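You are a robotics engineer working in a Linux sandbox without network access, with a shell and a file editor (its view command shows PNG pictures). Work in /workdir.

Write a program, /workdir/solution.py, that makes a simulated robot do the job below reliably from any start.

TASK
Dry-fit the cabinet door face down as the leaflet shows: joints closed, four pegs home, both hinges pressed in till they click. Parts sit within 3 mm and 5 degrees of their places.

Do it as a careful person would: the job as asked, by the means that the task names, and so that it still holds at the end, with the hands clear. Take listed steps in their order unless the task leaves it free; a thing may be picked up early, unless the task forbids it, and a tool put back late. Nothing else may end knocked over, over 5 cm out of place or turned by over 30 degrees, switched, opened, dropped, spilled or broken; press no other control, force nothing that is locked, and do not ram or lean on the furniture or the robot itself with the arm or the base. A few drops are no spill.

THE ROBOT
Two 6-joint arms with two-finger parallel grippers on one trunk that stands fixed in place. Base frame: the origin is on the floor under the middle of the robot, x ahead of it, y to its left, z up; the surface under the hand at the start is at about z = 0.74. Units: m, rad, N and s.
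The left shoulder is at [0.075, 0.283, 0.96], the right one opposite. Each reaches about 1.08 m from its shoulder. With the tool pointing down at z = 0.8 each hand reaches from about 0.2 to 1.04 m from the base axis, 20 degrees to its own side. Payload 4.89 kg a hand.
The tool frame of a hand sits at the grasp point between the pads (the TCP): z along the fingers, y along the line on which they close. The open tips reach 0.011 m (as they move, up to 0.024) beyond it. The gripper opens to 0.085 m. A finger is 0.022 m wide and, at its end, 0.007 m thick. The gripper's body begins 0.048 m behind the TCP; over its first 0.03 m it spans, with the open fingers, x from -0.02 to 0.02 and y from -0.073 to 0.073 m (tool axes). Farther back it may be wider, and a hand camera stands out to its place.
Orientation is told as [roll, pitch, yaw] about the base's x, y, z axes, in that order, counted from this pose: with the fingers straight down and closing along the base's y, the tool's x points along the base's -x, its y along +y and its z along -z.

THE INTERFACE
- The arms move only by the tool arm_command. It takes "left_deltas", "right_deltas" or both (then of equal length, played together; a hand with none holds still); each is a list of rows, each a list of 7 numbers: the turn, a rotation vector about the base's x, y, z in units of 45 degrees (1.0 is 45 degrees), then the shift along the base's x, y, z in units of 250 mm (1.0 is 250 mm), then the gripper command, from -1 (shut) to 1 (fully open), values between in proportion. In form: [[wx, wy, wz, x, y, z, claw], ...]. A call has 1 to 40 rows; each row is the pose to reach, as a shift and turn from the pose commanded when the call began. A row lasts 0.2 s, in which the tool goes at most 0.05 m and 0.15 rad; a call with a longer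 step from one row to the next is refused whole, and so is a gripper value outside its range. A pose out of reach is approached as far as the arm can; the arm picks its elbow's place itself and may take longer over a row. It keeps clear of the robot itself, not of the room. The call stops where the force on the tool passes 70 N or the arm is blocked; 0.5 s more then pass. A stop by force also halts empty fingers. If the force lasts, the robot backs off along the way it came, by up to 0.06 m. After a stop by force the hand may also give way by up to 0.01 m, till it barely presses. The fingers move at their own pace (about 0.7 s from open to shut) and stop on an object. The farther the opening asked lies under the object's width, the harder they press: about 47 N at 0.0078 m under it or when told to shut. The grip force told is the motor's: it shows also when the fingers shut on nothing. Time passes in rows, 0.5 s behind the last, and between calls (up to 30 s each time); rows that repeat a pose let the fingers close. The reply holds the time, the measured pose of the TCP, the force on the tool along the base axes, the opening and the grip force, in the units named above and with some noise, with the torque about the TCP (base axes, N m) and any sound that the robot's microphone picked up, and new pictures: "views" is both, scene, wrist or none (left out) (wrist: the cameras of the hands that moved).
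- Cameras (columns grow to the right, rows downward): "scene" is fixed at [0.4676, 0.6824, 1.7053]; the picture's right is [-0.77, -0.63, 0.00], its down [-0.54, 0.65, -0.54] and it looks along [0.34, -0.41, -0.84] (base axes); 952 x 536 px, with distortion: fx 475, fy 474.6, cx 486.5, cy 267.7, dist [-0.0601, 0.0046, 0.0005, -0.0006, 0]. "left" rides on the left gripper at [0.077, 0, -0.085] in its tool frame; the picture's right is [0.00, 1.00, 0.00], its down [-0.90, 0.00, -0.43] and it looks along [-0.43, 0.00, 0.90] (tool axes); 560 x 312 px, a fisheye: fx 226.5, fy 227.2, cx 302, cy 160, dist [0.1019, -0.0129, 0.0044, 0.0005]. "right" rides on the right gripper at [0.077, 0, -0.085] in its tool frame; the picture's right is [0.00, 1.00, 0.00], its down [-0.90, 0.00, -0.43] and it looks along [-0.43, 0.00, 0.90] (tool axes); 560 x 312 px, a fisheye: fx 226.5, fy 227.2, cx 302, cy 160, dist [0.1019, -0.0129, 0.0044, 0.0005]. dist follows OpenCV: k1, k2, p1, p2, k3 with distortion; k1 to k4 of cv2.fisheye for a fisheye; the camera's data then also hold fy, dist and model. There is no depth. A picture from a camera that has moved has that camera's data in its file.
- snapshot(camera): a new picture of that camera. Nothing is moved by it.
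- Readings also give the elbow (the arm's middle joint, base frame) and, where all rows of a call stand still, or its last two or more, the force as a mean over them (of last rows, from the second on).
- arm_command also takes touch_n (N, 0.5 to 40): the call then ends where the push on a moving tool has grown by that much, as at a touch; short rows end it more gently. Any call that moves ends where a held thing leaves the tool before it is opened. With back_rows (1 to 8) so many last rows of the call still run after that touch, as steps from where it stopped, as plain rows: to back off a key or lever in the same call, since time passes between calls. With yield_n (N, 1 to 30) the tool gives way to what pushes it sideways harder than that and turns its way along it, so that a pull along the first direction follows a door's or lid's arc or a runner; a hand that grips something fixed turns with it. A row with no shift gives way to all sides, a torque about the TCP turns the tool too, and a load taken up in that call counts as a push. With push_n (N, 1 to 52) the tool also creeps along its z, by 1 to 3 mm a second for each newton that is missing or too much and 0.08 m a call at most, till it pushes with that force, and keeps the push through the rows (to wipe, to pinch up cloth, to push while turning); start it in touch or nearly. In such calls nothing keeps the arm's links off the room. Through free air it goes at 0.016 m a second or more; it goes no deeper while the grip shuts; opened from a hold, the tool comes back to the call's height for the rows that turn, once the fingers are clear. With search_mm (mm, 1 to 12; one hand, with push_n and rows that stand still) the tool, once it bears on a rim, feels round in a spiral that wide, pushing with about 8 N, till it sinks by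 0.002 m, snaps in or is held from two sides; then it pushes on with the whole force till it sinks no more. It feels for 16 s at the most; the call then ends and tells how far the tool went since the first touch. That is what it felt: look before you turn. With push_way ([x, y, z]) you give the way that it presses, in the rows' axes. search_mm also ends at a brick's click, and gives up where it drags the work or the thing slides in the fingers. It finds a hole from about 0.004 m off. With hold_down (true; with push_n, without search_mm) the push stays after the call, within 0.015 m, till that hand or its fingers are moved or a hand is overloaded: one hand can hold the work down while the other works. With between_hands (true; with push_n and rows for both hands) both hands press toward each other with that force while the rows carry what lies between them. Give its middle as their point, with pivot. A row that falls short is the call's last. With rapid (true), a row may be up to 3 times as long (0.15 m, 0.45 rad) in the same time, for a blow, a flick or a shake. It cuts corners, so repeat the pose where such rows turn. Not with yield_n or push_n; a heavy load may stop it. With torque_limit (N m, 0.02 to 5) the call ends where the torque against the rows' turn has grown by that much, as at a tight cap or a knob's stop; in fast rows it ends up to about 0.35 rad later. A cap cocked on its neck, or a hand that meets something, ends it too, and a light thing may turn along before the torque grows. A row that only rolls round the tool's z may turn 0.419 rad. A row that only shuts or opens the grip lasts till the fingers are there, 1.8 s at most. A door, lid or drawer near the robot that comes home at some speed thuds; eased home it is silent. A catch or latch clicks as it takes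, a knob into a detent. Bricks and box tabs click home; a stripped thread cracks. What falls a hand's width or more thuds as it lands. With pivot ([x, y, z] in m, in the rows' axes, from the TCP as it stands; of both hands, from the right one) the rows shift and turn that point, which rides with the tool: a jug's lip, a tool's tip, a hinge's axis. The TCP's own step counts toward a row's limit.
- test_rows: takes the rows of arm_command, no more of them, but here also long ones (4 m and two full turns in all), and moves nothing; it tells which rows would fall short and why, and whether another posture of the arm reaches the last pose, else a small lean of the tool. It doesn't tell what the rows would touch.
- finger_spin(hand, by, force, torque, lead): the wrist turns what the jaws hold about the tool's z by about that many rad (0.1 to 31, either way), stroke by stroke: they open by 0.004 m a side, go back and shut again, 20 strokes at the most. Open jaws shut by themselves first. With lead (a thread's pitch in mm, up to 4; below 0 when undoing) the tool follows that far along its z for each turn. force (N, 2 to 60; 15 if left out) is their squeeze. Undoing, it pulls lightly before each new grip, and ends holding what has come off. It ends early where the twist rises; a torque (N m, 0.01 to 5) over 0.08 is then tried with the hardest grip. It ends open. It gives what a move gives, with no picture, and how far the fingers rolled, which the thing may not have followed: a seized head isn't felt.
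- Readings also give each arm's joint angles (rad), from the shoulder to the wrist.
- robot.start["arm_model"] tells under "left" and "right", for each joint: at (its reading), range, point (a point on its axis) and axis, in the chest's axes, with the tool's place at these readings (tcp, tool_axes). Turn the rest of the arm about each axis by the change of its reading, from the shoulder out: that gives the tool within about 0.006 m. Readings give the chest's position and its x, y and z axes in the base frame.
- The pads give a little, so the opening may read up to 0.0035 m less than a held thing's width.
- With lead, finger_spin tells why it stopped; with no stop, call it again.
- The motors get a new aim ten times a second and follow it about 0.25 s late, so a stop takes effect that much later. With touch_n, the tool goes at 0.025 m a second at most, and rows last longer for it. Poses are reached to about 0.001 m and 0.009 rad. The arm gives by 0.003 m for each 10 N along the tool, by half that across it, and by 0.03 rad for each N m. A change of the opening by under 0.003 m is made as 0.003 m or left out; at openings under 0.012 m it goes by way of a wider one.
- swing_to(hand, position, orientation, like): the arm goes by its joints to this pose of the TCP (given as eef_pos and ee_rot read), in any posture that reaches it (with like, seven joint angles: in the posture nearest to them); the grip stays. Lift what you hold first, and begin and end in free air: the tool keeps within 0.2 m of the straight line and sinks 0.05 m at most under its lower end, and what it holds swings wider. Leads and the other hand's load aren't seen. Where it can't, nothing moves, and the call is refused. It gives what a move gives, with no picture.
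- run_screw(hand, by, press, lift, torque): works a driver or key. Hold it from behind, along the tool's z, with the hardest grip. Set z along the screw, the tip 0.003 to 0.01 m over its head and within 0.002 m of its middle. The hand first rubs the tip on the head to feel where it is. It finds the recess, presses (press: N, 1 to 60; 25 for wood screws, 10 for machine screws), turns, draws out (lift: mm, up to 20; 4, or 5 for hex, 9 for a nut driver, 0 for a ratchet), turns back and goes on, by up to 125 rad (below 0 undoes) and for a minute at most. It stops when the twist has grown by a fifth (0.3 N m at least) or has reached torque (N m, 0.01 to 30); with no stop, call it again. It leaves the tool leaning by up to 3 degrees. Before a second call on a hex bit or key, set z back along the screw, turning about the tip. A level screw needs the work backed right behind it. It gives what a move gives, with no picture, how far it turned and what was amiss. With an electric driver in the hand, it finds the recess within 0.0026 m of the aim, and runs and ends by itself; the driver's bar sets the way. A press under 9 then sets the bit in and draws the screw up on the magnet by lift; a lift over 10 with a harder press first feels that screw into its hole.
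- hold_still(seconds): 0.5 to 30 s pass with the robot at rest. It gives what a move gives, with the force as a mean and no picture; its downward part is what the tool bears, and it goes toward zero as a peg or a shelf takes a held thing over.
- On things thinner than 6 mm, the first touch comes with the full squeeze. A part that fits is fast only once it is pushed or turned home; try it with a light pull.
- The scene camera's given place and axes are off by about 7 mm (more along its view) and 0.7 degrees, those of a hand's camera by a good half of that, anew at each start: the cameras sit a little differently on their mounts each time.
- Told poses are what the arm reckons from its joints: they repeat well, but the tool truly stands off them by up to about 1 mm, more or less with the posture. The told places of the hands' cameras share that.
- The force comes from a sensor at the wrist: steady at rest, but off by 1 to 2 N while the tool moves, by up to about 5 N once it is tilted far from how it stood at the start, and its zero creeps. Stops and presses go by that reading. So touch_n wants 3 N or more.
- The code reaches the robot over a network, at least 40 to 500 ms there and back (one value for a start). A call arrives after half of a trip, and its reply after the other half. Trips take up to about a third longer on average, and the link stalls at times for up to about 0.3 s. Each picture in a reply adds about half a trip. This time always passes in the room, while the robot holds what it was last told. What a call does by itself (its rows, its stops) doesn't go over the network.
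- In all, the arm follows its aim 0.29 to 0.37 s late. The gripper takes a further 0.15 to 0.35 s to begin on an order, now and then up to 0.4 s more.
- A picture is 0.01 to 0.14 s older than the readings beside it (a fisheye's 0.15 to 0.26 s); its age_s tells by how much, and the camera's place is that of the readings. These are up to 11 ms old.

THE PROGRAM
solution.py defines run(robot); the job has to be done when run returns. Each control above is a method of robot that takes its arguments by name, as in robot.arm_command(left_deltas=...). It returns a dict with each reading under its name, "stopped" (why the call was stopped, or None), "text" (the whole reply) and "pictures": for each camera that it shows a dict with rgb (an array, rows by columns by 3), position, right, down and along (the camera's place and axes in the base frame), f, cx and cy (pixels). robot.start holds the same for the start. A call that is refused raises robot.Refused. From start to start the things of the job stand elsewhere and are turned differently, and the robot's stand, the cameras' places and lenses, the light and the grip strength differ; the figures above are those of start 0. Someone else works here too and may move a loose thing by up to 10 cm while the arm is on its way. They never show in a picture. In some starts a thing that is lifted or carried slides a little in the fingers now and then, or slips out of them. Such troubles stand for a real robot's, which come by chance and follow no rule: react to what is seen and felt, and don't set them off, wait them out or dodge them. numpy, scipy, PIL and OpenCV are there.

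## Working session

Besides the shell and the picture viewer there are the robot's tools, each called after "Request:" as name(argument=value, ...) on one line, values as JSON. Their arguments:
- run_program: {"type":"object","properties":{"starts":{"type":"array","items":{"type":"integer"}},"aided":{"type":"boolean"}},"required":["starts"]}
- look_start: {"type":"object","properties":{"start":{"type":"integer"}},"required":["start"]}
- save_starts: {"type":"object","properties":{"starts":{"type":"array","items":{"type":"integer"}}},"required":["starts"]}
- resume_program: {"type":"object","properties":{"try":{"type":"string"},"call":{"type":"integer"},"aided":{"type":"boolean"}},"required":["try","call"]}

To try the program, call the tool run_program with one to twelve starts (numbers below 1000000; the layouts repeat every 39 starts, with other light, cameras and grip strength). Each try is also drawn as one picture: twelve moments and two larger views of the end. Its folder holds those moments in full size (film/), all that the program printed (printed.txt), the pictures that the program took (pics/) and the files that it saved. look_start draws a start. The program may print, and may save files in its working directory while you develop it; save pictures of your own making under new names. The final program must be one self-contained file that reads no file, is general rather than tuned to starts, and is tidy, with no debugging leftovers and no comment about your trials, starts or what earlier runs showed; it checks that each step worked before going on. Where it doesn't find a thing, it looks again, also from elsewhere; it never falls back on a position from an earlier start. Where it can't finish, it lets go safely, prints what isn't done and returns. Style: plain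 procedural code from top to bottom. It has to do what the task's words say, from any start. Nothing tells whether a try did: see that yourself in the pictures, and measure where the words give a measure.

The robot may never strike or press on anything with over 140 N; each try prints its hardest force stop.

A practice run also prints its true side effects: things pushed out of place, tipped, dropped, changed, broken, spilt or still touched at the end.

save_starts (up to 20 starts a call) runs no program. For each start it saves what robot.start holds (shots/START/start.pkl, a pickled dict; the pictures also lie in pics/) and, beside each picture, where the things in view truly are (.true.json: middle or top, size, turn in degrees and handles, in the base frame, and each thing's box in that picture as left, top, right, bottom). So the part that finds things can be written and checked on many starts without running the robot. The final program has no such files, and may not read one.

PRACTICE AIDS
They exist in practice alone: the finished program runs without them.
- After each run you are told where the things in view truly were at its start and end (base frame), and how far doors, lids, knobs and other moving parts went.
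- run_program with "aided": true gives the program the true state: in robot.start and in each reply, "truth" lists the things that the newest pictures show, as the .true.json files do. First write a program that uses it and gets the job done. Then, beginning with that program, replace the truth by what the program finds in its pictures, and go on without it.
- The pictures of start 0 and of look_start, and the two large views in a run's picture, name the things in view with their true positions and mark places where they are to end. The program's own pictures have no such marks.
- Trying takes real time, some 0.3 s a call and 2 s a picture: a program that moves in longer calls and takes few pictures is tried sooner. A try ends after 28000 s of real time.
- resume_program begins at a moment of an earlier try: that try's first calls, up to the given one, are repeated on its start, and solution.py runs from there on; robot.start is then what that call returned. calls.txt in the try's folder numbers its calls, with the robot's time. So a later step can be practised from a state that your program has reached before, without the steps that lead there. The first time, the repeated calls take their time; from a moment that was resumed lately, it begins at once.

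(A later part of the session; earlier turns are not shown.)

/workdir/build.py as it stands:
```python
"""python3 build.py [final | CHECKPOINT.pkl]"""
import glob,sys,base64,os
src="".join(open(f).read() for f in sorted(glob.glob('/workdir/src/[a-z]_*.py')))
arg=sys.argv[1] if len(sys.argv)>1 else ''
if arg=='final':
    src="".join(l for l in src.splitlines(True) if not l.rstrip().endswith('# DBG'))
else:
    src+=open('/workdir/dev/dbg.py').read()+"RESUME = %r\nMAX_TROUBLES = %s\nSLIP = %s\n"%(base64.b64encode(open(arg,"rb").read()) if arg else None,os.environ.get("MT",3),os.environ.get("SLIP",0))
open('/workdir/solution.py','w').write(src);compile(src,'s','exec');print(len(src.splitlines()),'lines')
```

```bash
cd /workdir; cat src/f_find.py src/g_handle.py
```

```text
# ---------------------------------------------------------------- looking for the parts

ENOUGH = {"hinge stile": 0.6, "plain stile": 0.7, "rail": 0.7, "plank": 0.8, "hinge": 0.6, "peg": 0.42}
SHAPES = {"hinge": ["hinge", "standing hinge"], "peg": []}


def of_kind(kind, placed):
    return [part for part in parts if part["kind"] == kind and part["placed"] == placed]


def overview():
    """Pictures of the whole table, each time from a little elsewhere."""
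    swing = (0, 1, -1)[state["overviews"] % 3]
    state["overviews"] += 1
    views = []
    for hand, lanes in (("left", (0.66, 0.43, 0.19)), ("right", (-0.06, -0.25, -0.44))):
        use(hand)
        state[hand] = 0.085
        for x, y in [(0.66, y) for y in lanes] + [(0.82, y) for y in lanes[::-1]]:
            fly(hand, frame([x, y + 0.04 * swing, 1.02], 20 * DEG * swing, -5 * DEG * (x > 0.7)) @ DOWN)
            views.append(picture(hand))
    return views


def view_of(hand, point, yaw=0, distance=0.2):
    """A picture of a point from above, or from as nearly above as the hand can get."""
    inward = unit(([0.06, 0.42 * SIDE[hand], 0] - point) * [1, 1, 0])
    poses, costs = [], []
    for pitch in (0, -10, -20, -30):
        for pull in np.arange(0, 0.3, 0.02):
            T = frame(point + pull * inward, yaw * DEG, pitch * DEG) @ DOWN
            poses.append(T @ frame(distance * np.array([0.43, 0, -0.9]) - [0.077, 0, -0.085]))
            costs.append(pull / 0.03 - pitch / 20)
    state[hand] = 0.085
    costs += strain(hand, np.array(poses), room_map(), hand_points(0.085))
    travel(hand, poses[costs.argmin()])
    return picture(hand)


def find_leaflet(views):
    """Where the sheet stands behind the fence, by its white margins."""
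    y, up = np.meshgrid(np.arange(-0.12, 0.12, CELL), np.linspace(0.006, 0.06, 7))
    score = 0
    for view in views:
        for side in (-1, 1):
            white = []
            for out in (0.205, 0.215):
                pixels = project(view, apply(state["place"], np.dstack([0.069 + up / 2, y + side * out, up - 0.028])))
                rgb = sample(view["image"], pixels) + 8
                white.append(np.where(sample(view["room"], pixels) > 3, rgb[..., 2] / rgb[..., 0], np.nan))
            score = score + np.nan_to_num(np.clip(white[0] - white[1], -0.15, 0.15)).sum(0)
    return state["place"] @ frame(y[0, np.convolve(score, np.ones(5), "same").argmax()] * Y)


def find_door():
    """Find the hinge stile at the fence, and set both hand cameras right by it."""
    views = overview()
    places = spot(["hinge stile"], views)["hinge stile"]
    if not len(places):
        raise Trouble("the hinge stile is not to be seen")
    x, y, yaw = places[0]
    state["place"] = frame([x, y, BOARD + 0.019], wrap(2 * yaw) / 2)
    state["leaflet"] = find_leaflet(views)
    for hand in ("right", "left"):
        own = [view_of(hand, state["place"][:3, 3], yaw, distance)
               for yaw, distance in ((70, 0.26), (0, 0.26), (0, 0.18), (-70, 0.26))]
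        own.append(view_of(hand, state["place"][:3, 3], -120 * SIDE[hand], 0.26))
        own += [view for view in views if view["hand"] == hand]
        stile = {"kind": "hinge stile", "pose": state["place"], "placed": True}
        told = mounts[hand]
        fit([stile], own, (12, 8, 8, 5, 5, 3, 2, 1.5), give=1e-5, calibrate=True)
        fit([stile, {"kind": "pads", "pose": np.eye(4)}], own, give=1e-5, calibrate=True)
        log("calibrated", hand, stile["pose"][:3, 3], agreement(stile, own), (inverse(told) @ mounts[hand])[:3, 3])  # DBG
        if agreement(stile, own)[0] < ENOUGH["hinge stile"]:
            mounts[hand] = told
            raise Trouble("the hinge stile is not to be seen clearly")
    state["place"] = stile["pose"]
    state["leaflet"] = find_leaflet(views)
    log("leaflet", offset_mm(state["place"], state["leaflet"]))  # DBG
    parts.append(dict(stile, home=True, place=np.eye(4)))
    survey(views)


def taken(kind, points):
    """Whether points of a part of this kind would lie in one that is known, or on the leaflet."""
    x, y, _ = apply(inverse(state["leaflet"]), np.mean(points, axis=0))
    rivals = [part for part in parts if part["kind"] == kind or (part["kind"] in WOOD and kind in WOOD)]
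    return (x > 0.055 and abs(y) < 0.215) or any(inside(part, points, 0.001).mean() > 0.15 for part in rivals)


def peg_candidates(views):
    cover, support = peg_terrain()
    places = [T[:3, 3] for T in peg_seats()]
    places += [place for place in spot_pegs(views) if TABLE / 2 < support[cell_of(place)] < BOARD + 0.022][:25]
    return [recognise_peg(x, y, views, cover, support) for x, y, _ in places]


def candidates(kind, places, views):
    """Fits of a wooden part or a hinge at the likeliest of the places that are not taken."""
    found, missing = [], COUNT[kind] - len(of_kind(kind, True))
    places = [(shape, place) for shape in SHAPES.get(kind, [kind])
              for place in [p for p in places[shape] if not taken(kind, [(*p[:2], BOARD + 0.01)])][:missing + 3]]
    for shape, place in places:
        found.append(recognise(kind, guesses(shape, *place), views))
    if kind == "hinge" and state["overviews"] > 1:  # it may have fallen into a bore or against an edge
        found += [recognise(kind, [stile["pose"] @ place @ frame(0.003 * Z, a * DEG) for a in (0, -25, 25)], views)
                  for stile, place in free_holes(kind)]
        if sum(part["score"] > 0.85 for part in found) < missing:
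            support = terrain()
            found += [recognise(kind, poses, views)
                      for poses in (leaning_guesses(*place, support) for _, place in places) if poses]
    return found


def identify(views):
    """Find all parts that are not yet placed."""
    parts[:] = [part for part in parts if part["placed"]]
    wanted = [kind for kind in COUNT if len(of_kind(kind, True)) < COUNT[kind]]
    places = spot([shape for kind in wanted for shape in SHAPES.get(kind, [kind])], views)
    for kind in wanted:
        found = peg_candidates(views) if kind == "peg" else candidates(kind, places, views)
        found.sort(key=lambda part: 0.15 * doubts(part) - part["score"] - 0.1 * (part.get("sunk", 0) > 0))
        log("candidates", kind, [round(part["score"], 2) for part in found[:7]])  # DBG
        for part in found:
            if part["score"] > ENOUGH[kind] and sum(other["kind"] == kind for other in parts) < COUNT[kind]:
                if not taken(kind, apply(part["pose"], body(kind) * 0.6)):
                    if kind == "rail" and groove_evidence(part, views) < 0:
                        part["pose"] = part["pose"] @ HALF_TURN
                    parts.append(part)
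                    log("found", round(part["score"], 2), describe(part))  # DBG


def doubts(part):
    """How often a close look has not shown such a part at this place."""
    return sum(kind == part["kind"] and np.linalg.norm(at - part["pose"][:3, 3]) < 0.015
               for kind, at in state["missed"])


def displacement(kind, pose, views, reach):
    """How the fence or the hinge stile has been pushed from a pose, by up to about reach."""
    starts = lattice(-reach * np.array([1, 1, 0.3]), reach * np.array([1, 1, 0.3]), 0.021)
    for x, y, swing in [np.zeros(3), *sorted(starts, key=np.linalg.norm)]:
        thing = {"kind": kind, "placed": False, "pose": pose @ frame([x, y, 0], swing / 0.15)}
        near = nearest_views(views, thing["pose"][:3, 3], 4)
        fit([thing], near, (9, 5, 3, 1.5), give=1e-5)
        if agreement(thing, near)[0] > 0.62:
            log("displacement", kind, round(agreement(thing, near)[0], 2), offset_mm(pose, thing["pose"]), np.array([x, y, swing]))  # DBG
            ends = [-0.15 * Y, 0.15 * Y]
            if abs(apply(thing["pose"], ends) - apply(pose, ends)).max() > 0.002:
                return thing["pose"] @ inverse(pose)
            break
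    else: log("displacement", kind, "not found")  # DBG
    return np.eye(4)


def follow_door(views):
    """Where the board, or the door on it, has been pushed, take note of its new place."""
    board = displacement("fence", state["place"], views, 0.04)
    state["place"] = board @ state["place"]
    state["holder"] = [board @ T for T in state["holder"]]
    by = displacement("hinge stile", door(), views, 0.1)
    for part in parts:
        if part["placed"]:
            part["pose"] = by @ part["pose"]


def survey(views):
    """Find the loose parts afresh, looking again from elsewhere while any is missing."""
    follow_door(views)
    for looks_left in (2, 1, 0):
        identify(views)
        if len(parts) == sum(COUNT.values()) or not looks_left:
            break
        views = overview() + views[:12]
    for peg in of_kind("peg", False):
        for stile, place in free_holes("peg"):
            if np.linalg.norm((stile["pose"] @ place - peg["pose"])[:3, 3]) < 0.004:  # it has fallen into a hole
                peg.update(placed=True, home=False, stile=stile, place=place)
    pegs = of_kind("peg", False)
    if not state["holder"] and len(pegs) == COUNT["peg"]:
        state["holder"] = [frame(peg["pose"][:3, 3], yaw_of(state["place"])) for peg in pegs]


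def confirm(part, views):
    """Measure a loose part anew in close views. Tells whether it lay as it was thought to."""
    kind, before = part["kind"], part["pose"]
    if kind == "peg":
        found = recognise_peg(*before[:2, 3], views, *peg_terrain(part))
        found["pose"] = min(likes(kind, found["pose"]), key=lambda T: abs(T - before).sum())
    else:
        poses = [before]
        if kind == "hinge" and lean_of(before) > 1:  # from afar, it may seem to lie on another side
            poses += guesses(kind, *before[:2, 3], np.arctan2(-before[1, 2], -before[0, 2]))
        found = recognise(kind, poses, views)
        if found["score"] < ENOUGH[kind] + 0.12:
            shifts = lattice((-0.008, -0.008, 0), (0.008, 0.008, 0), 0.009)[::2] * (2 if kind in WOOD else 0.7)
            found = recognise(kind, poses + [shifted(before, by) for by in shifts], views)
    log("confirm", kind, round(found["score"], 2), describe(found), "moved", offset_mm(before, found.get("pose", before)))  # DBG
    if found["score"] < ENOUGH[kind]:
        state["missed"].append((kind, before[:3, 3]))
        raise Trouble("a %s is not where it was" % kind)
    part["pose"] = found["pose"]
    if kind == "rail": log("groove", groove_evidence(part, views))  # DBG
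    if kind == "rail" and groove_evidence(part, views) < -0.05:
        part["pose"] = part["pose"] @ HALF_TURN
    return np.linalg.norm(apply(part["pose"], body(kind)) - apply(before, body(kind)), axis=1).max() < 0.008


def remeasure(part, views):
    """Measure a part of the door anew in close views."""
    before, best = part["pose"], (0, part["pose"])
    for reaches in ((4, 3, 2, 1.5), (10, 6, 4, 2, 1.5), (18, 12, 8, 5, 3, 2, 1.5)):
        part["pose"] = before
        fit([part], views, reaches, give=1e-5)
        share, count = agreement(part, views)
        log("remeasure", part["kind"], round(share, 2), count, "moved", offset_mm(before, part["pose"]))  # DBG
        if share > best[0] + 0.03 and count > 20:
            best = share, part["pose"]
        if best[0] > 0.88:
            break
    part["pose"] = best[1] if best[0] > 0.6 else before
    if best[0] <= 0.6:
        raise Trouble("the %s is not where it was" % part["kind"])


# ---------------------------------------------------------------- taking and leaving parts

ZONE = (-0.275, -0.16, -0.03), (0.03, 0.16, 0.03)  # what the assembly needs, from the door's place


def check_hold(hand, part):
    off = readings[hand + "_width"] - width(part["kind"], part["grasp"])
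    if abs(off) > (0.006 if part["kind"] == "hinge" else 0.0035):
        raise Trouble("the %s hand does not hold the %s" % (hand, part["kind"]))


def close_on(hand, part, grasp):
    """Come down on a part that has just been measured, and grip it."""
    goal = part["pose"] @ grasp
    state[hand] = opening_for(part["kind"], grasp)
    if miss(hand, backed(goal, 0.09)) > 0.012:
        travel(hand, backed(goal, 0.07))
    move(hand, backed(goal, 0.028), 0.03)
    if move(hand, goal, 0.004, touch_n=7):
        raise Trouble("a finger met something beside the %s" % part["kind"])
    grip(hand, 0)
    off = inverse(goal) @ tool(hand)  # the jaws set the part right only across their pads
    part["grasp"] = grasp @ frame(off[:3, 3] * [1, 0, 1], 0, turn_vector(off[:3, :3])[1])
    check_hold(hand, part)


def take(part, leg):
    """Look at a part closely and lift it, unless it lies otherwise than was planned for."""
    hand, part["pose"] = leg["hand"], leg["from"]
    log("take", describe(part), hand, "cost", round(leg["cost"], 1), "tool", describe_tool(leg["from"] @ leg["grasp"]), "->", describe_tool(leg["to"] @ leg["grasp"]), leg["last"])  # DBG
    state[hand] = opening_for(part["kind"], leg["grasp"])
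    above, room, views = backed(part["pose"] @ leg["grasp"], 0.09), room_map(), []
    sides = np.array([[above @ frame(side * by * Y) for by in (0.125, 0.1, 0.075, 0.05)] for side in (-1, 1)])
    costs = strain(hand, sides, room, hand_points(state[hand])) + [0, 0.5, 1.5, 3]
    for side in costs.min(1).argsort()[:1 if part["kind"] in WOOD else 2]:
        if np.isfinite(costs[side].min()):
            travel(hand, sides[side, costs[side].argmin()])
            views.append(picture(hand))
    travel(hand, above)
    views.append(picture(hand))
    if not confirm(part, views):
        return False
    close_on(hand, part, leg["grasp"])
    state["held"] = part
    nudge(hand, 0.03 * Z, 0.015)
    check_hold(hand, part)
    return True


def let_go(hand):
    if miss(hand, aims[hand]) > 0.0015:  # stop pressing first
        move(hand, tool(hand), 0.01)
    grip(hand, min(0.085, readings[hand + "_width"] + 0.011))
    state["held"] = None
    move(hand, backed(aims[hand], 0.07), 0.025)


def lower(hand, part, pose):
    """Carry a part over a pose and ease it down. Tells whether it got there."""
    goal = pose @ part["grasp"]
    travel(hand, shifted(goal, (SAG[part["kind"]] + 0.01) * Z), part)
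    if part["kind"] not in WOOD: picture(hand)  # DBG
    check_hold(hand, part)
    move(hand, goal, 0.003, touch_n=5)
    check_hold(hand, part)
    return tool(hand)[2, 3] < goal[2, 3] + 0.008


def bring(part, targets, extra=0, but_last=False):
    """Bring a part to one of the targets; with but_last, give the last leg instead of going it."""
    for other in list(parts):
        higher = middle(other)[2] > middle(part)[2] + 0.001
        if higher and not other["placed"] and inside(part, apply(other["pose"], body(other["kind"])), 0.004).any():
            put_aside(other)
    box = around(middle(part), 0.07)
    if np.isinf(awkwardness(part)) and any(np.isfinite(awkwardness(other)) for other in lying_in(box, part)):
        clear(box, part)
    for _ in range(6):
        leg = plan(part, targets, extra)
        if np.isinf(leg["cost"]):
            state["missed"].append((part["kind"], part["pose"][:3, 3]))
            raise Trouble("there is no way to move the %s" % part["kind"])
        if leg["last"] and but_last:
            return leg
        if take(part, leg):
            landed = lower(leg["hand"], part, leg["to"])
            if landed or part["kind"] not in WOOD:  # a small part that has slid is best left on the free spot
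                part["pose"] = leg["to"]
                let_go(leg["hand"])
            if not landed:
                raise Trouble("the %s touches down too early" % part["kind"])
            if leg["last"]:
                return leg
    raise Trouble("the %s does not get to its place" % part["kind"])


def middle(part):
    return apply(part["pose"], body(part["kind"])).mean(0)


def put_aside(part, box=ZONE):
    spots, costs = free_spots(part, room_map(part, [(state["place"], ZONE), (state["place"], box)]))
    if not len(spots):
        raise Trouble("there is no room to put the %s aside" % part["kind"])
    bring(part, spots, costs)


def clear(box, but):
    """Put aside what lies in a box, the part that is easiest to get at first."""
    for _ in lying_in(box, but):
        if lying_in(box, but):
            put_aside(min(lying_in(box, but), key=awkwardness), box)


def awkwardness(part):
    return grasp_costs(part["kind"], [part["pose"]], room_map(part)).min()


def around(point, by):
    at = apply(inverse(state["place"]), point)
    return at - [by, by, 0.06], at + [by, by, 0.06]


def lying_in(box, but):
    """The loose parts, but for one, that reach into a box given from the door's place."""
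    def reaches_in(part):
        q = apply(inverse(state["place"]) @ part["pose"], body(part["kind"]))
        return ((q > box[0]) & (q < box[1])).all(1).any()
    return [part for part in parts if part is not but and not part["placed"] and reaches_in(part)]


def recover():
    """Put back what a hand still holds, and get the hand free."""
    hand, part = state["working"], state["held"]
    if part and readings[hand + "_width"] > 0.004:
        try:
            nudge(hand, 0.02 * Z, 0.015)
            lower(hand, part, part["pose"])
        except Trouble:
            nudge(hand, -0.15 * Z, 0.004, touch_n=5)
    if hand:
        let_go(hand)
```

```bash
cd /workdir; cat src/h_steps.py src/z_run.py
```

```text
# ---------------------------------------------------------------- the frame and the planks

RAIL_X, RAIL_Y, PLAIN_X = -0.101, 0.125, -0.202  # places in the door, from the hinge stile
PLANK_Z = -0.0004


def give_up(what):
    print("Not done:", what)


def hinge_stile():
    return of_kind("hinge stile", True)[0]


def door():
    return hinge_stile()["pose"]


def door_views(hand, points, distance=0.2):
    """Pictures of points of the door; with no hand given, by the one that gets over them better."""
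    hand = hand or handier(door() @ frame([*np.mean(points, axis=0), 0.1]) @ DOWN)
    return [view_of(hand, apply(door(), [x, y, 0]), distance=distance) for x, y in points]


def along_door(T, by):
    return shifted(T, state["place"][:3, :3] @ by)


def ahead(hand, goal):
    """How far the tool still has to go towards the fence to be at a pose."""
    return (goal[:3, 3] - tool(hand)[:3, 3]) @ state["place"][:3, 0]


def loose(kind):
    if not of_kind(kind, False):
        raise Trouble("no %s is to be seen" % kind)
    return of_kind(kind, False)


def handier(pose):
    """The hand that reaches a pose of the tool more easily."""
    return min(SIDE, key=lambda hand: posture(hand, pose)[0] - 0.04 * (hand == state["working"]))


def dip(hand, pose, opening):
    """Bring empty fingers down to a pose beside a part."""
    state[hand] = opening
    travel(hand, shifted(pose, 0.03 * Z))
    if move(hand, pose, 0.004, touch_n=7):
        raise Trouble("a finger met something beside the door")


def free_end(rail):
    return apply(rail["pose"], [0, 0.09 * np.sign(rail["place"][1, 3]), 0])


def mouth():
    """The door's frame as the free ends of the two rails give it."""
    rails = of_kind("rail", True)
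    yaw = np.mean([yaw_of(rail["pose"] @ inverse(rail["place"])) for rail in rails])
    return frame(np.mean([free_end(rail) for rail in rails], axis=0), yaw) @ frame([0.09 - RAIL_X, 0, 0])


def square_rails(hand):
    """Where the rails are not parallel, swing them right by their free tenons. Tells whether they were."""
    rails = of_kind("rail", True)
    apart = np.linalg.norm(free_end(rails[0]) - free_end(rails[1]))
    log("rail ends apart", round(apart * 1000, 1), [(apply(inverse(door()), free_end(r)) * 1000).round(1) for r in rails])  # DBG
    if abs(apart - 2 * RAIL_Y) < 0.001:
        return True
    for rail in rails:
        y = rail["place"][1, 3]
        if abs(apply(inverse(door()), free_end(rail))[1] - y) > 0.0005:
            pose = door() @ frame([RAIL_X - 0.093, y, fingertip(0.03) - 0.015]) @ DOWN
            dip(hand, pose, 0.042)
            line_up(hand, pose, np.zeros(3))
            grip(hand, 0.028)
            let_go(hand)
    return False


def upright_grasp(part, poses):
    """The hand and the upright grasp in the middle that do best for all these poses of a part."""
    costs = grasp_costs(part["kind"], poses, room_map(part))[0]
    grasps = GRASPS[part["kind"]][0]
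    stretch = np.array([posture(hand, poses[-1] @ grasps)[0] for hand in SIDE])
    costs = costs + 100 * np.maximum(0, stretch - 0.77) + 20 * (abs(grasps[:, 1, 3]) > 0.001)
    h, g = np.unravel_index(costs.argmin(), costs.shape)
    return list(SIDE)[h], grasps[g]


def advance(hand, goal, step):
    """Go on towards the fence till the tool is abreast of a pose, or gets no farther."""
    for _ in range(4):
        before = ahead(hand, goal)
        stopped = move(hand, along_door(aims[hand], [before, 0, 0]), step, touch_n=5)
        if not stopped or before - ahead(hand, goal) < 0.001 or ahead(hand, goal) < 0.0015:
            break


def slide_in(hand, part, grasp, home, entry, short):
    """Grip a part that lies behind its joint and slide it in till it is short of home by so
    much. It enters the joint at the distance entry from home."""
    close_on(hand, part, grasp)
    goal, behind = home @ part["grasp"], part["pose"] @ part["grasp"]
    front = home[:3, 3] + (0.1 if part["kind"] == "rail" else 0.025) * state["place"][:3, 0]
    lift = 0 if part["kind"] == "plank" else 0.0004
    for sideways, up in ((0, 0), (0, -0.0005), (0.0007, 0), (-0.0007, 0), (0, 0.0006), (0.0015, 0), (-0.0015, 0)):
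        end = along_door(goal, [0, sideways, lift + up])
        start = along_door(end, [-entry - 0.004, 0, 0])
        nudge(hand, (start[2, 3] - aims[hand][2, 3]) * Z, 0.004)
        if move(hand, start, 0.004, touch_n=7) and move(hand, start, 0.002, touch_n=7) and ahead(hand, start) > 0.003:
            break
        line_up(hand, start, apply(inverse(goal), front))
        check_hold(hand, part)
        advance(hand, along_door(end, [0.01 - entry, 0, 0]), 0.0008)
        log("slid", part["kind"], sideways, up, "in by", round((entry - ahead(hand, goal)) * 1000, 1), "F", force(hand))  # DBG
        if ahead(hand, goal) < entry - 0.007:
            part.update(pose=along_door(home, [-entry, 0, 0]), placed=True, home=False)
            if entry - short > 0.03:
                advance(hand, along_door(end, [-short, 0, 0]), 0.003)
            elif short <= 0:
                advance(hand, along_door(end, [-short, 0, 0]), 0.001)
            part["pose"] = along_door(home, [-ahead(hand, goal), 0, 0])
            log("slid on, left", round(ahead(hand, goal) * 1000, 1), "F", force(hand))  # DBG
            return let_go(hand)
        move(hand, along_door(aims[hand], [ahead(hand, start), 0, 0]), 0.003)
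    move(hand, behind, 0.004, touch_n=6)
    raise Trouble("the %s does not enter its joint" % part["kind"])


def astray(part):
    """How far the two ends of a wooden part are from their places, in the door's axes."""
    ends = [(0, s * WOOD[part["kind"]][0], 0) for s in (-1, 1)]
    return apply(inverse(state["place"]) @ part["pose"], ends) - apply(part["place"], ends)


def push(part, firmly):
    """Push a part that has entered its joint home with the flanks of the fingers."""
    opening, rear = (0.012, 0.104) if part["kind"] == "rail" else (0.085, 0.025)
    home = state["place"] @ frame(astray(part)[:, 1].mean() * Y) @ part["place"]
    behind = frame([-rear - 0.011, 0, fingertip(opening) - 0.011]) @ DOWN
    now, goal = (frame(T[:3, 3], yaw_of(T @ inverse(part["place"]))) @ behind for T in (part["pose"], home))
    hand = handier(goal)
    dip(hand, along_door(now, [-0.006, 0, 0]), opening)
    if not move(hand, along_door(goal, [-0.003, 0, 0]), 0.002, touch_n=firmly):
        move(hand, along_door(goal, [0.004, 0, 0]), 0.0005, touch_n=firmly)
    log("pushed", part["kind"], "left", offset_mm(goal, tool(hand)), "F", force(hand))  # DBG
    part["pose"] = along_door(home, [-max(0, ahead(hand, goal)), 0, 0])
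    back = along_door(aims[hand], [-0.005, 0, 0])
    follow(hand, [back, back, shifted(back, 0.025 * Z), shifted(back, 0.05 * Z)])


def close_joint(part):
    """Look whether a wooden part is home, and push it on while it is not."""
    x, y = part["place"][:2, 3]
    points = [(x - 0.04, 0.5 * y), (-0.05, 0.9 * y)] if y else [(x + 0.02, -0.06), (x + 0.02, 0.06)]
    if not y and x < -0.12:
        points.append((-0.04, 0))
    ends = [(0, s * WOOD[part["kind"]][0], 0) for s in (-1, 1)]
    for firmly in (5, 6.5, 8, None):
        views = door_views(None, points)
        remeasure(hinge_stile(), views)
        remeasure(part, views)
        gaps = apply(part["place"], ends) - apply(inverse(door()) @ part["pose"], ends)
        log("gap", part["kind"], (gaps[:, :2].T * 1000).round(1).tolist(), "door", offset_mm(state["place"], door()))  # DBG
        if abs(gaps[:, 0]).max() < (0.0012 if firmly else 0.002):
            part["home"] = True
            return
        if firmly:
            push(part, firmly)
    raise Trouble("the joint of the %s does not close" % part["kind"])


def fit_rail():
    lanes = {side: ((-0.265, side * RAIL_Y - 0.05, -0.03), (0, side * RAIL_Y + 0.05, 0.03)) for side in (-1, 1)}
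    for rail in of_kind("rail", True):
        del lanes[np.sign(rail["place"][1, 3])]
    places = {side: frame([RAIL_X, side * RAIL_Y, 0], side * 90 * DEG) for side in lanes}
    stages = {side: along_door(door() @ places[side], [-0.042, 0, 0]) for side in lanes}
    choices = [(len(lying_in(lanes[side], rail)) + np.linalg.norm(middle(rail) - stages[side][:3, 3]), rail, side)
               for rail in loose("rail") for side in lanes]
    _, rail, side = min(choices, key=lambda choice: choice[0])
    rail["place"] = places[side]
    clear(lanes[side], rail)
    for _ in range(3):
        bring(rail, [stages[side]])
        hand, grasp = upright_grasp(rail, [rail["pose"], door() @ rail["place"]])
        views = door_views(hand, [(-0.05, 0.11 * side), (-0.13, 0.01 * side)])
        remeasure(hinge_stile(), views)
        if confirm(rail, views):
            return slide_in(hand, rail, grasp, door() @ rail["place"], 0.028, -0.001)
    raise Trouble("the rail does not stay where it is laid")


def fit_across(kind, place, stage_x, entry, short):
    """Fit a plank between the rails or the plain stile onto them."""
    part = min(loose(kind), key=lambda part: len(lying_in(ZONE, part)) + np.linalg.norm(middle(part) - door()[:3, 3]))
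    part["place"] = place
    clear(ZONE, part)
    stage = flat(door() @ frame([stage_x, 0, 0], yaw_of(place)), BOARD + WOOD[kind][2])
    for _ in range(3):
        bring(part, likes(kind, stage))
        part["pose"] = stage
        hand, grasp = upright_grasp(part, [stage, along_door(door() @ place, [-short, 0, 0])])
        for tries_left in (2, 1, 0):
            views = door_views(hand, [(-0.18, -0.07), (-0.18, 0.07)])
            for rail in of_kind("rail", True):
                remeasure(rail, views)
            staged = confirm(part, views)
            if not staged or not tries_left or square_rails(hand):
                break
        if staged:
            slide_in(hand, part, grasp, mouth() @ place, entry, short)
            return push(part, 4)
    raise Trouble("the %s does not stay where it is laid" % kind)


def fit_plank():
    x = -0.05 * (len(of_kind("plank", True)) + 1)
    fit_across("plank", frame([x, 0, PLANK_Z]), -0.24, x - PLAIN_X, 0.018)


def fit_plain_stile():
    fit_across("plain stile", frame([PLAIN_X, 0, 0], np.pi), -0.25, 0.028, 0.016)


def push_along_fence(along):
    """Push the door back by the rail that stands out, given how far its two stiles are off."""
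    off = max(along, key=abs)
    side = np.sign(off)
    x = RAIL_X + np.clip(30 * side * (along[0] - along[1]), -0.06, 0.06)
    clear(((x - 0.03, side * 0.18 + off - 0.03, -0.03), (x + 0.03, side * 0.18 + off + 0.03, 0.03)), None)
    goal = state["place"] @ frame([x, side * 0.1618, fingertip(0) - 0.011]) @ DOWN
    hand = handier(goal)
    dip(hand, along_door(goal, [0, off + side * 0.006, 0]), 0)
    move(hand, goal, 0.0008, touch_n=8)
    back = along_door(aims[hand], [0, side * 0.005, 0])
    follow(hand, [back, back, shifted(back, 0.025 * Z), shifted(back, 0.05 * Z)])


def straighten_door():
    """Look whether the door has crept, and push it back to the fence and, by a rail, along it."""
    stiles = [hinge_stile()] + of_kind("plain stile", True)
    for tries_left in (6, 5, 4, 3, 2, 1, 0):
        views = door_views(None, [(-0.04, -0.07), (-0.17, 0), (-0.04, 0.07)])
        for stile in stiles:
            remeasure(stile, views)
        for part in parts:
            if part["placed"] and "stile" not in part["kind"]:
                part["pose"] = part.get("stile", stiles[0])["pose"] @ part["place"]
        offs = np.array([astray(stile) for stile in stiles])
        along, gap = offs[..., 1].mean(1), -offs[..., 0].min()
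        log("door off", (offs[..., :2].T * 1000).round(1).tolist())  # DBG
        if gap < 0.001 and abs(along).max() < 0.0016 or not tries_left:
            break
        sideways = gap < 0.004 and abs(along).max() >= 0.0016
        if sideways:
            push_along_fence(along)
        else:
            clear(((-0.27 - gap, -0.08, -0.03), (-0.2, 0.08, 0.03)), None)
            push(stiles[1], 8 - tries_left / 2)
        for stile, off in zip(stiles, offs.mean(1)):
            stile["pose"] = state["place"] @ frame(off * (X if sideways else Y)) @ stile["place"]
    if abs(offs).max() > 0.0025:
        give_up("the door is not back in its place")


# ---------------------------------------------------------------- pegs and hinges

TRIES = [(0, 0), (0, 0), (1, 0), (-1, 0), (0, 1), (0, -1), (2, 0), (-2, 0), (1, 1), (-1, -1), (1, -1), (-1, 1)]


def fetch_for(part, stile, place):
    """Measure a hole of a stile, take the part for it, and hold it over the hole."""
    kind = part["kind"]
    for tries_left in (3, 2, 1, 0):
        leg = bring(part, likes(kind, stile["pose"] @ place), but_last=True)
        hand, hole_place = leg["hand"], inverse(stile["pose"]) @ leg["to"]
        x, y, _ = apply(inverse(door()) @ stile["pose"], place[:3, 3])
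        remeasure(stile, door_views(hand, [(x, 0.3 * y), (x, y)], 0.18))
        if tries_left == 3 and astray(stile)[:, 0].min() < -0.0015:
            straighten_door()
        elif take(part, leg):
            part.update(stile=stile, place=hole_place)
            travel(hand, shifted(stile["pose"] @ hole_place @ part["grasp"], (SAG[kind] + 0.02) * Z), part)
            return hand
    raise Trouble("the %s does not stay where it is" % kind)


def look_at_load(hand, part):
    """Measure where an upright part sits in the fingers."""
    check_hold(hand, part)
    view, pose = picture(hand), tool(hand) @ inverse(part["grasp"])
    seen = dict(part, pose=pose, sunk=0)
    fit([seen], [view], (6, 3, 2, 1.5), give=1e-5)
    share, count = agreement(seen, [view])
    by, across = (seen["pose"] - pose)[:3, 3], tool(hand)[:3, 1]
    if unit(camera(view)[:3, 3] - pose[:3, 3])[2] < 0.5:  # from so low, height and distance look alike
        by = across * (by @ across)
    log("in hand", part["kind"], round(share, 2), count, (by @ tool(hand)[:3, :3] * 1000).round(1))  # DBG
    if share < 0.3 and count > 8:
        raise Trouble("the %s has turned in the fingers" % part["kind"])
    if share > 0.65 and count > 5:
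        part["grasp"] = inverse(shifted(pose, by - across * np.clip(by @ across, -0.0004, 0.0004))) @ tool(hand)


def height_over(hand, goal):
    return tool(hand)[2, 3] - goal[2, 3]


def enter(hand, part, depth, least):
    """Lower a held part into its hole of this depth, by least at least. Where it meets the rim,
    lift it and try anew."""
    home = part["stile"]["pose"] @ part["place"]
    tip = apply(inverse(home), apply(part["stile"]["pose"], part["place"][:3, 3] * [1, 1, 0]) - depth * Z)
    for x, y in TRIES:
        if not x and not y:
            look_at_load(hand, part)
        goal = along_door(home, [0.0012 * x, 0.0012 * y, 0]) @ part["grasp"]
        over = shifted(goal, (depth + 0.004) * Z)
        if not move(hand, over, 0.004, touch_n=6):
            line_up(hand, over, apply(inverse(part["grasp"]), tip))
            nudge(hand, -(least + 0.007) * Z, 0.0008, touch_n=5)
        log("entered", part["kind"], x, y, round((depth - height_over(hand, goal)) * 1000, 1), "F", force(hand))  # DBG
        press(hand, 10, lambda: height_over(hand, goal) < depth - least - 0.001)
        check_hold(hand, part)
        early = height_over(hand, goal) - depth
        if early < -least:
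            part.update(pose=home, placed=True, home=False)
            state["held"] = None
            return goal
        if early > 0.012:
            raise Trouble("the %s has slid in the fingers" % part["kind"])
        if early > 0.0005:  # it hangs a little lower in the fingers than it did
            part["grasp"] = shifted(part["grasp"], early * Z)
        move(hand, shifted(tool(hand), (0.008 - min(early, 0)) * Z), 0.004)
    raise Trouble("the hole for the %s is not to be found" % part["kind"])


def press(hand, most, done):
    """Press straight down step by step, till done says so or the force is at its most."""
    for _ in range(16):
        if done() or force(hand)[2] > most:
            break
        step = np.clip(0.0005 * (most - force(hand)[2]), 0.002, 0.005)
        if nudge(hand, np.r_[0.0001 * force(hand)[:2], -step], 0.002):
            break
        log("press", tool(hand)[:3, 3], "F", force(hand), state["sounds"])  # DBG


def clicked():
    return "snap" in state["sounds"] or "click" in state["sounds"]


def seat(hand, part, goal, most):
    """Press a hinge till it clicks, or a peg till the tool is at goal, and let go."""
    if part["kind"] == "hinge":
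        press(hand, most, lambda: clicked() or height_over(hand, goal) < -0.004)
        part["home"] = clicked()
    else:
        press(hand, 13, lambda: False)
        press(hand, most, lambda: height_over(hand, goal) < 0.0005)
        part["home"] = -0.002 < height_over(hand, goal) < (0.0018 if most > 13 else 0.0007)
    log(part["kind"], "at", offset_mm(goal, tool(hand)), part["home"])  # DBG
    let_go(hand)
    picture(hand)  # DBG


def press_on_top(part):
    """Press a peg or a hinge that is in its hole, but not home, with the shut fingers."""
    top = apply(part["pose"], [0, 0, 0.02] if part["kind"] == "peg" else [0.0035, 0, 0.039])
    poses, costs = [], []
    for pitch in (0, -10, -20, -30):
        for yaw in (0, -30, 30):
            corner = [0.011 * (pitch < 0), 0, fingertip(0)]
            poses.append(frame(top, yaw * DEG, pitch * DEG) @ DOWN @ frame(-np.array(corner)))
            costs.append(-pitch / 10)
    costs = [costs + strain(hand, np.array(poses), room_map(part), hand_points(0)) for hand in SIDE]
    h, best = np.unravel_index(np.argmin(costs), np.shape(costs))
    hand, goal = list(SIDE)[h], poses[best]
    state[hand] = 0
    travel(hand, shifted(goal, 0.025 * Z))
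    if not move(hand, shifted(goal, -0.005 * Z), 0.0015, touch_n=5) or height_over(hand, goal) > 0.013:
        part["placed"] = False
        state["missed"].append((part["kind"], part["pose"][:3, 3]))
        raise Trouble("the %s is not in its hole" % part["kind"])
    seat(hand, part, goal, 56)
    if not part["home"]:
        give_up("a %s is not home" % part["kind"])
        part["home"] = True


def free_holes(kind):
    """The stiles' holes that still lack their peg or hinge, each as the stile and the part's place in it."""
    if kind == "hinge":
        holes = [(hinge_stile(), frame([0.0025, y, 0.027])) for y in (-0.07, 0.07)]
    else:
        stiles = [hinge_stile()] + of_kind("plain stile", True)
        holes = [(stile, frame([-0.013, y, 0.004])) for stile in stiles for y in (-RAIL_Y, RAIL_Y)]
    return [(stile, place) for stile, place in holes if not any(
        part["stile"] is stile and abs((part["place"] - place)[1, 3]) < 0.01 for part in of_kind(kind, True))]


def fill_hole(kind, depth, least, most):
    """Fit a peg or a hinge into the next free hole. What lies at that hole is taken first."""
    stile, place = free_holes(kind)[0]
    box = around(apply(stile["pose"], place[:3, 3]), 0.03)
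    targets = likes(kind, stile["pose"] @ place)
    part = min(loose(kind), key=lambda part: (len(lying_in(box, part)), plan(part, targets, relays=False)["cost"],
                                              awkwardness(part)))
    clear(box, part)
    hand = fetch_for(part, stile, place)
    state["sounds"] = ""
    seat(hand, part, enter(hand, part, depth, least), most)


def fit_peg():
    fill_hole("peg", 0.016, 0.007, 13)


def fit_hinge():
    fill_hole("hinge", 0.012, 0.003, 56)


# ---------------------------------------------------------------- the job

FITS = {"hinge stile": find_door, "rail": fit_rail, "plank": fit_plank,
        "plain stile": fit_plain_stile, "peg": fit_peg, "hinge": fit_hinge}
PATIENCE = 8  # setbacks in a row without a further part being fitted


def fit_all(kind):
    """Fit the parts of one kind, and see that each is home before the next."""
    while True:
        checkpoint(kind)  # DBG
        for part in of_kind(kind, True):
            if not part["home"]:
                (close_joint if kind in WOOD else press_on_top)(part)
        if len(of_kind(kind, True)) == COUNT[kind]:
            return
        FITS[kind]()


def run(robot):
    robot = slippery(robot)  # DBG
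    readings.update(robot.start)
    aims.update({hand: tool(hand) for hand in SIDE})
    state.update(robot=robot, left=0.085, right=0.085, working="right", held=None,
                 holder=[], missed=[], overviews=0, sounds="")
    restore()  # DBG
    steps = ["hinge stile", "rail", "plank", "plain stile", "door", "peg", "hinge", "door"]
    steps = steps[state.get("step", 0):]  # DBG
    setbacks, lost = [], False  # for each setback, how many parts were home by then
    while steps and setbacks.count(max(setbacks, default=0)) < PATIENCE:
        state["step"] = 8 - len(steps) + (len(steps) > 1 and steps[0] == "door" and steps[1] == "hinge")  # DBG
        try:
            if lost and parts:
                survey(overview())
            lost = False
            if steps[0] == "door":
                straighten_door()
            else:
                fit_all(steps[0])
            steps.pop(0)
        except (Trouble, ValueError, robot.Refused) as trouble:
            print("Setback:", trouble)
            log("TROUBLE", trouble, "" if isinstance(trouble, Trouble) else __import__("traceback").format_exc())  # DBG
            setbacks.append(sum(part["placed"] and part["home"] for part in parts))
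            lost = True
            if steps[0] in ("peg", "hinge"):
                steps.insert(0, "door")
            if len(setbacks) > MAX_TROUBLES: setbacks += [99] * 9  # DBG
            try:
                recover()
            except (Trouble, robot.Refused):
                grip(state["working"], 0.085)
    try:
        park(state["working"])
    except (Trouble, robot.Refused) as trouble:
        print("Setback:", trouble)
    if steps:
        print("Not done:", ", ".join(dict.fromkeys(steps)))
```

```bash
cd /workdir; export OMP_NUM_THREADS=1 OPENBLAS_NUM_THREADS=1; MT=14 python3 build.py; timeout 500 python3 dev/mock.py 25 2>&1 | tail -8; MT=14 python3 build.py; rm -rf /tmp/src_019; cp -r src /tmp/src_019; df -h /workdir | tail -1; du -sh runs
```

```text
1920 lines
    take peg [ 0.9   -0.16   0.769] yaw -0.0 lean 0.0 right cost 3.1 tool [ 0.897 -0.16   0.8  ] [  0. -10.   0.] -> [ 0.701 -0.139  0.8  ] [  0. -10. -30.] False
    take hinge [0.934 0.395 0.761] yaw 92.7 lean 104.0 left cost 10.0 tool [0.934 0.39  0.784] [ 1. -0. 93.] -> [0.718 0.46  0.784] [-10.   0. -30.] False
25 takes 19 maxcost 10.0 calls 359 rows 2737 pics 104 cpu 58
1920 lines
/dev/vda        252G  9.0G   73G  12% /
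7.3G	runs
```

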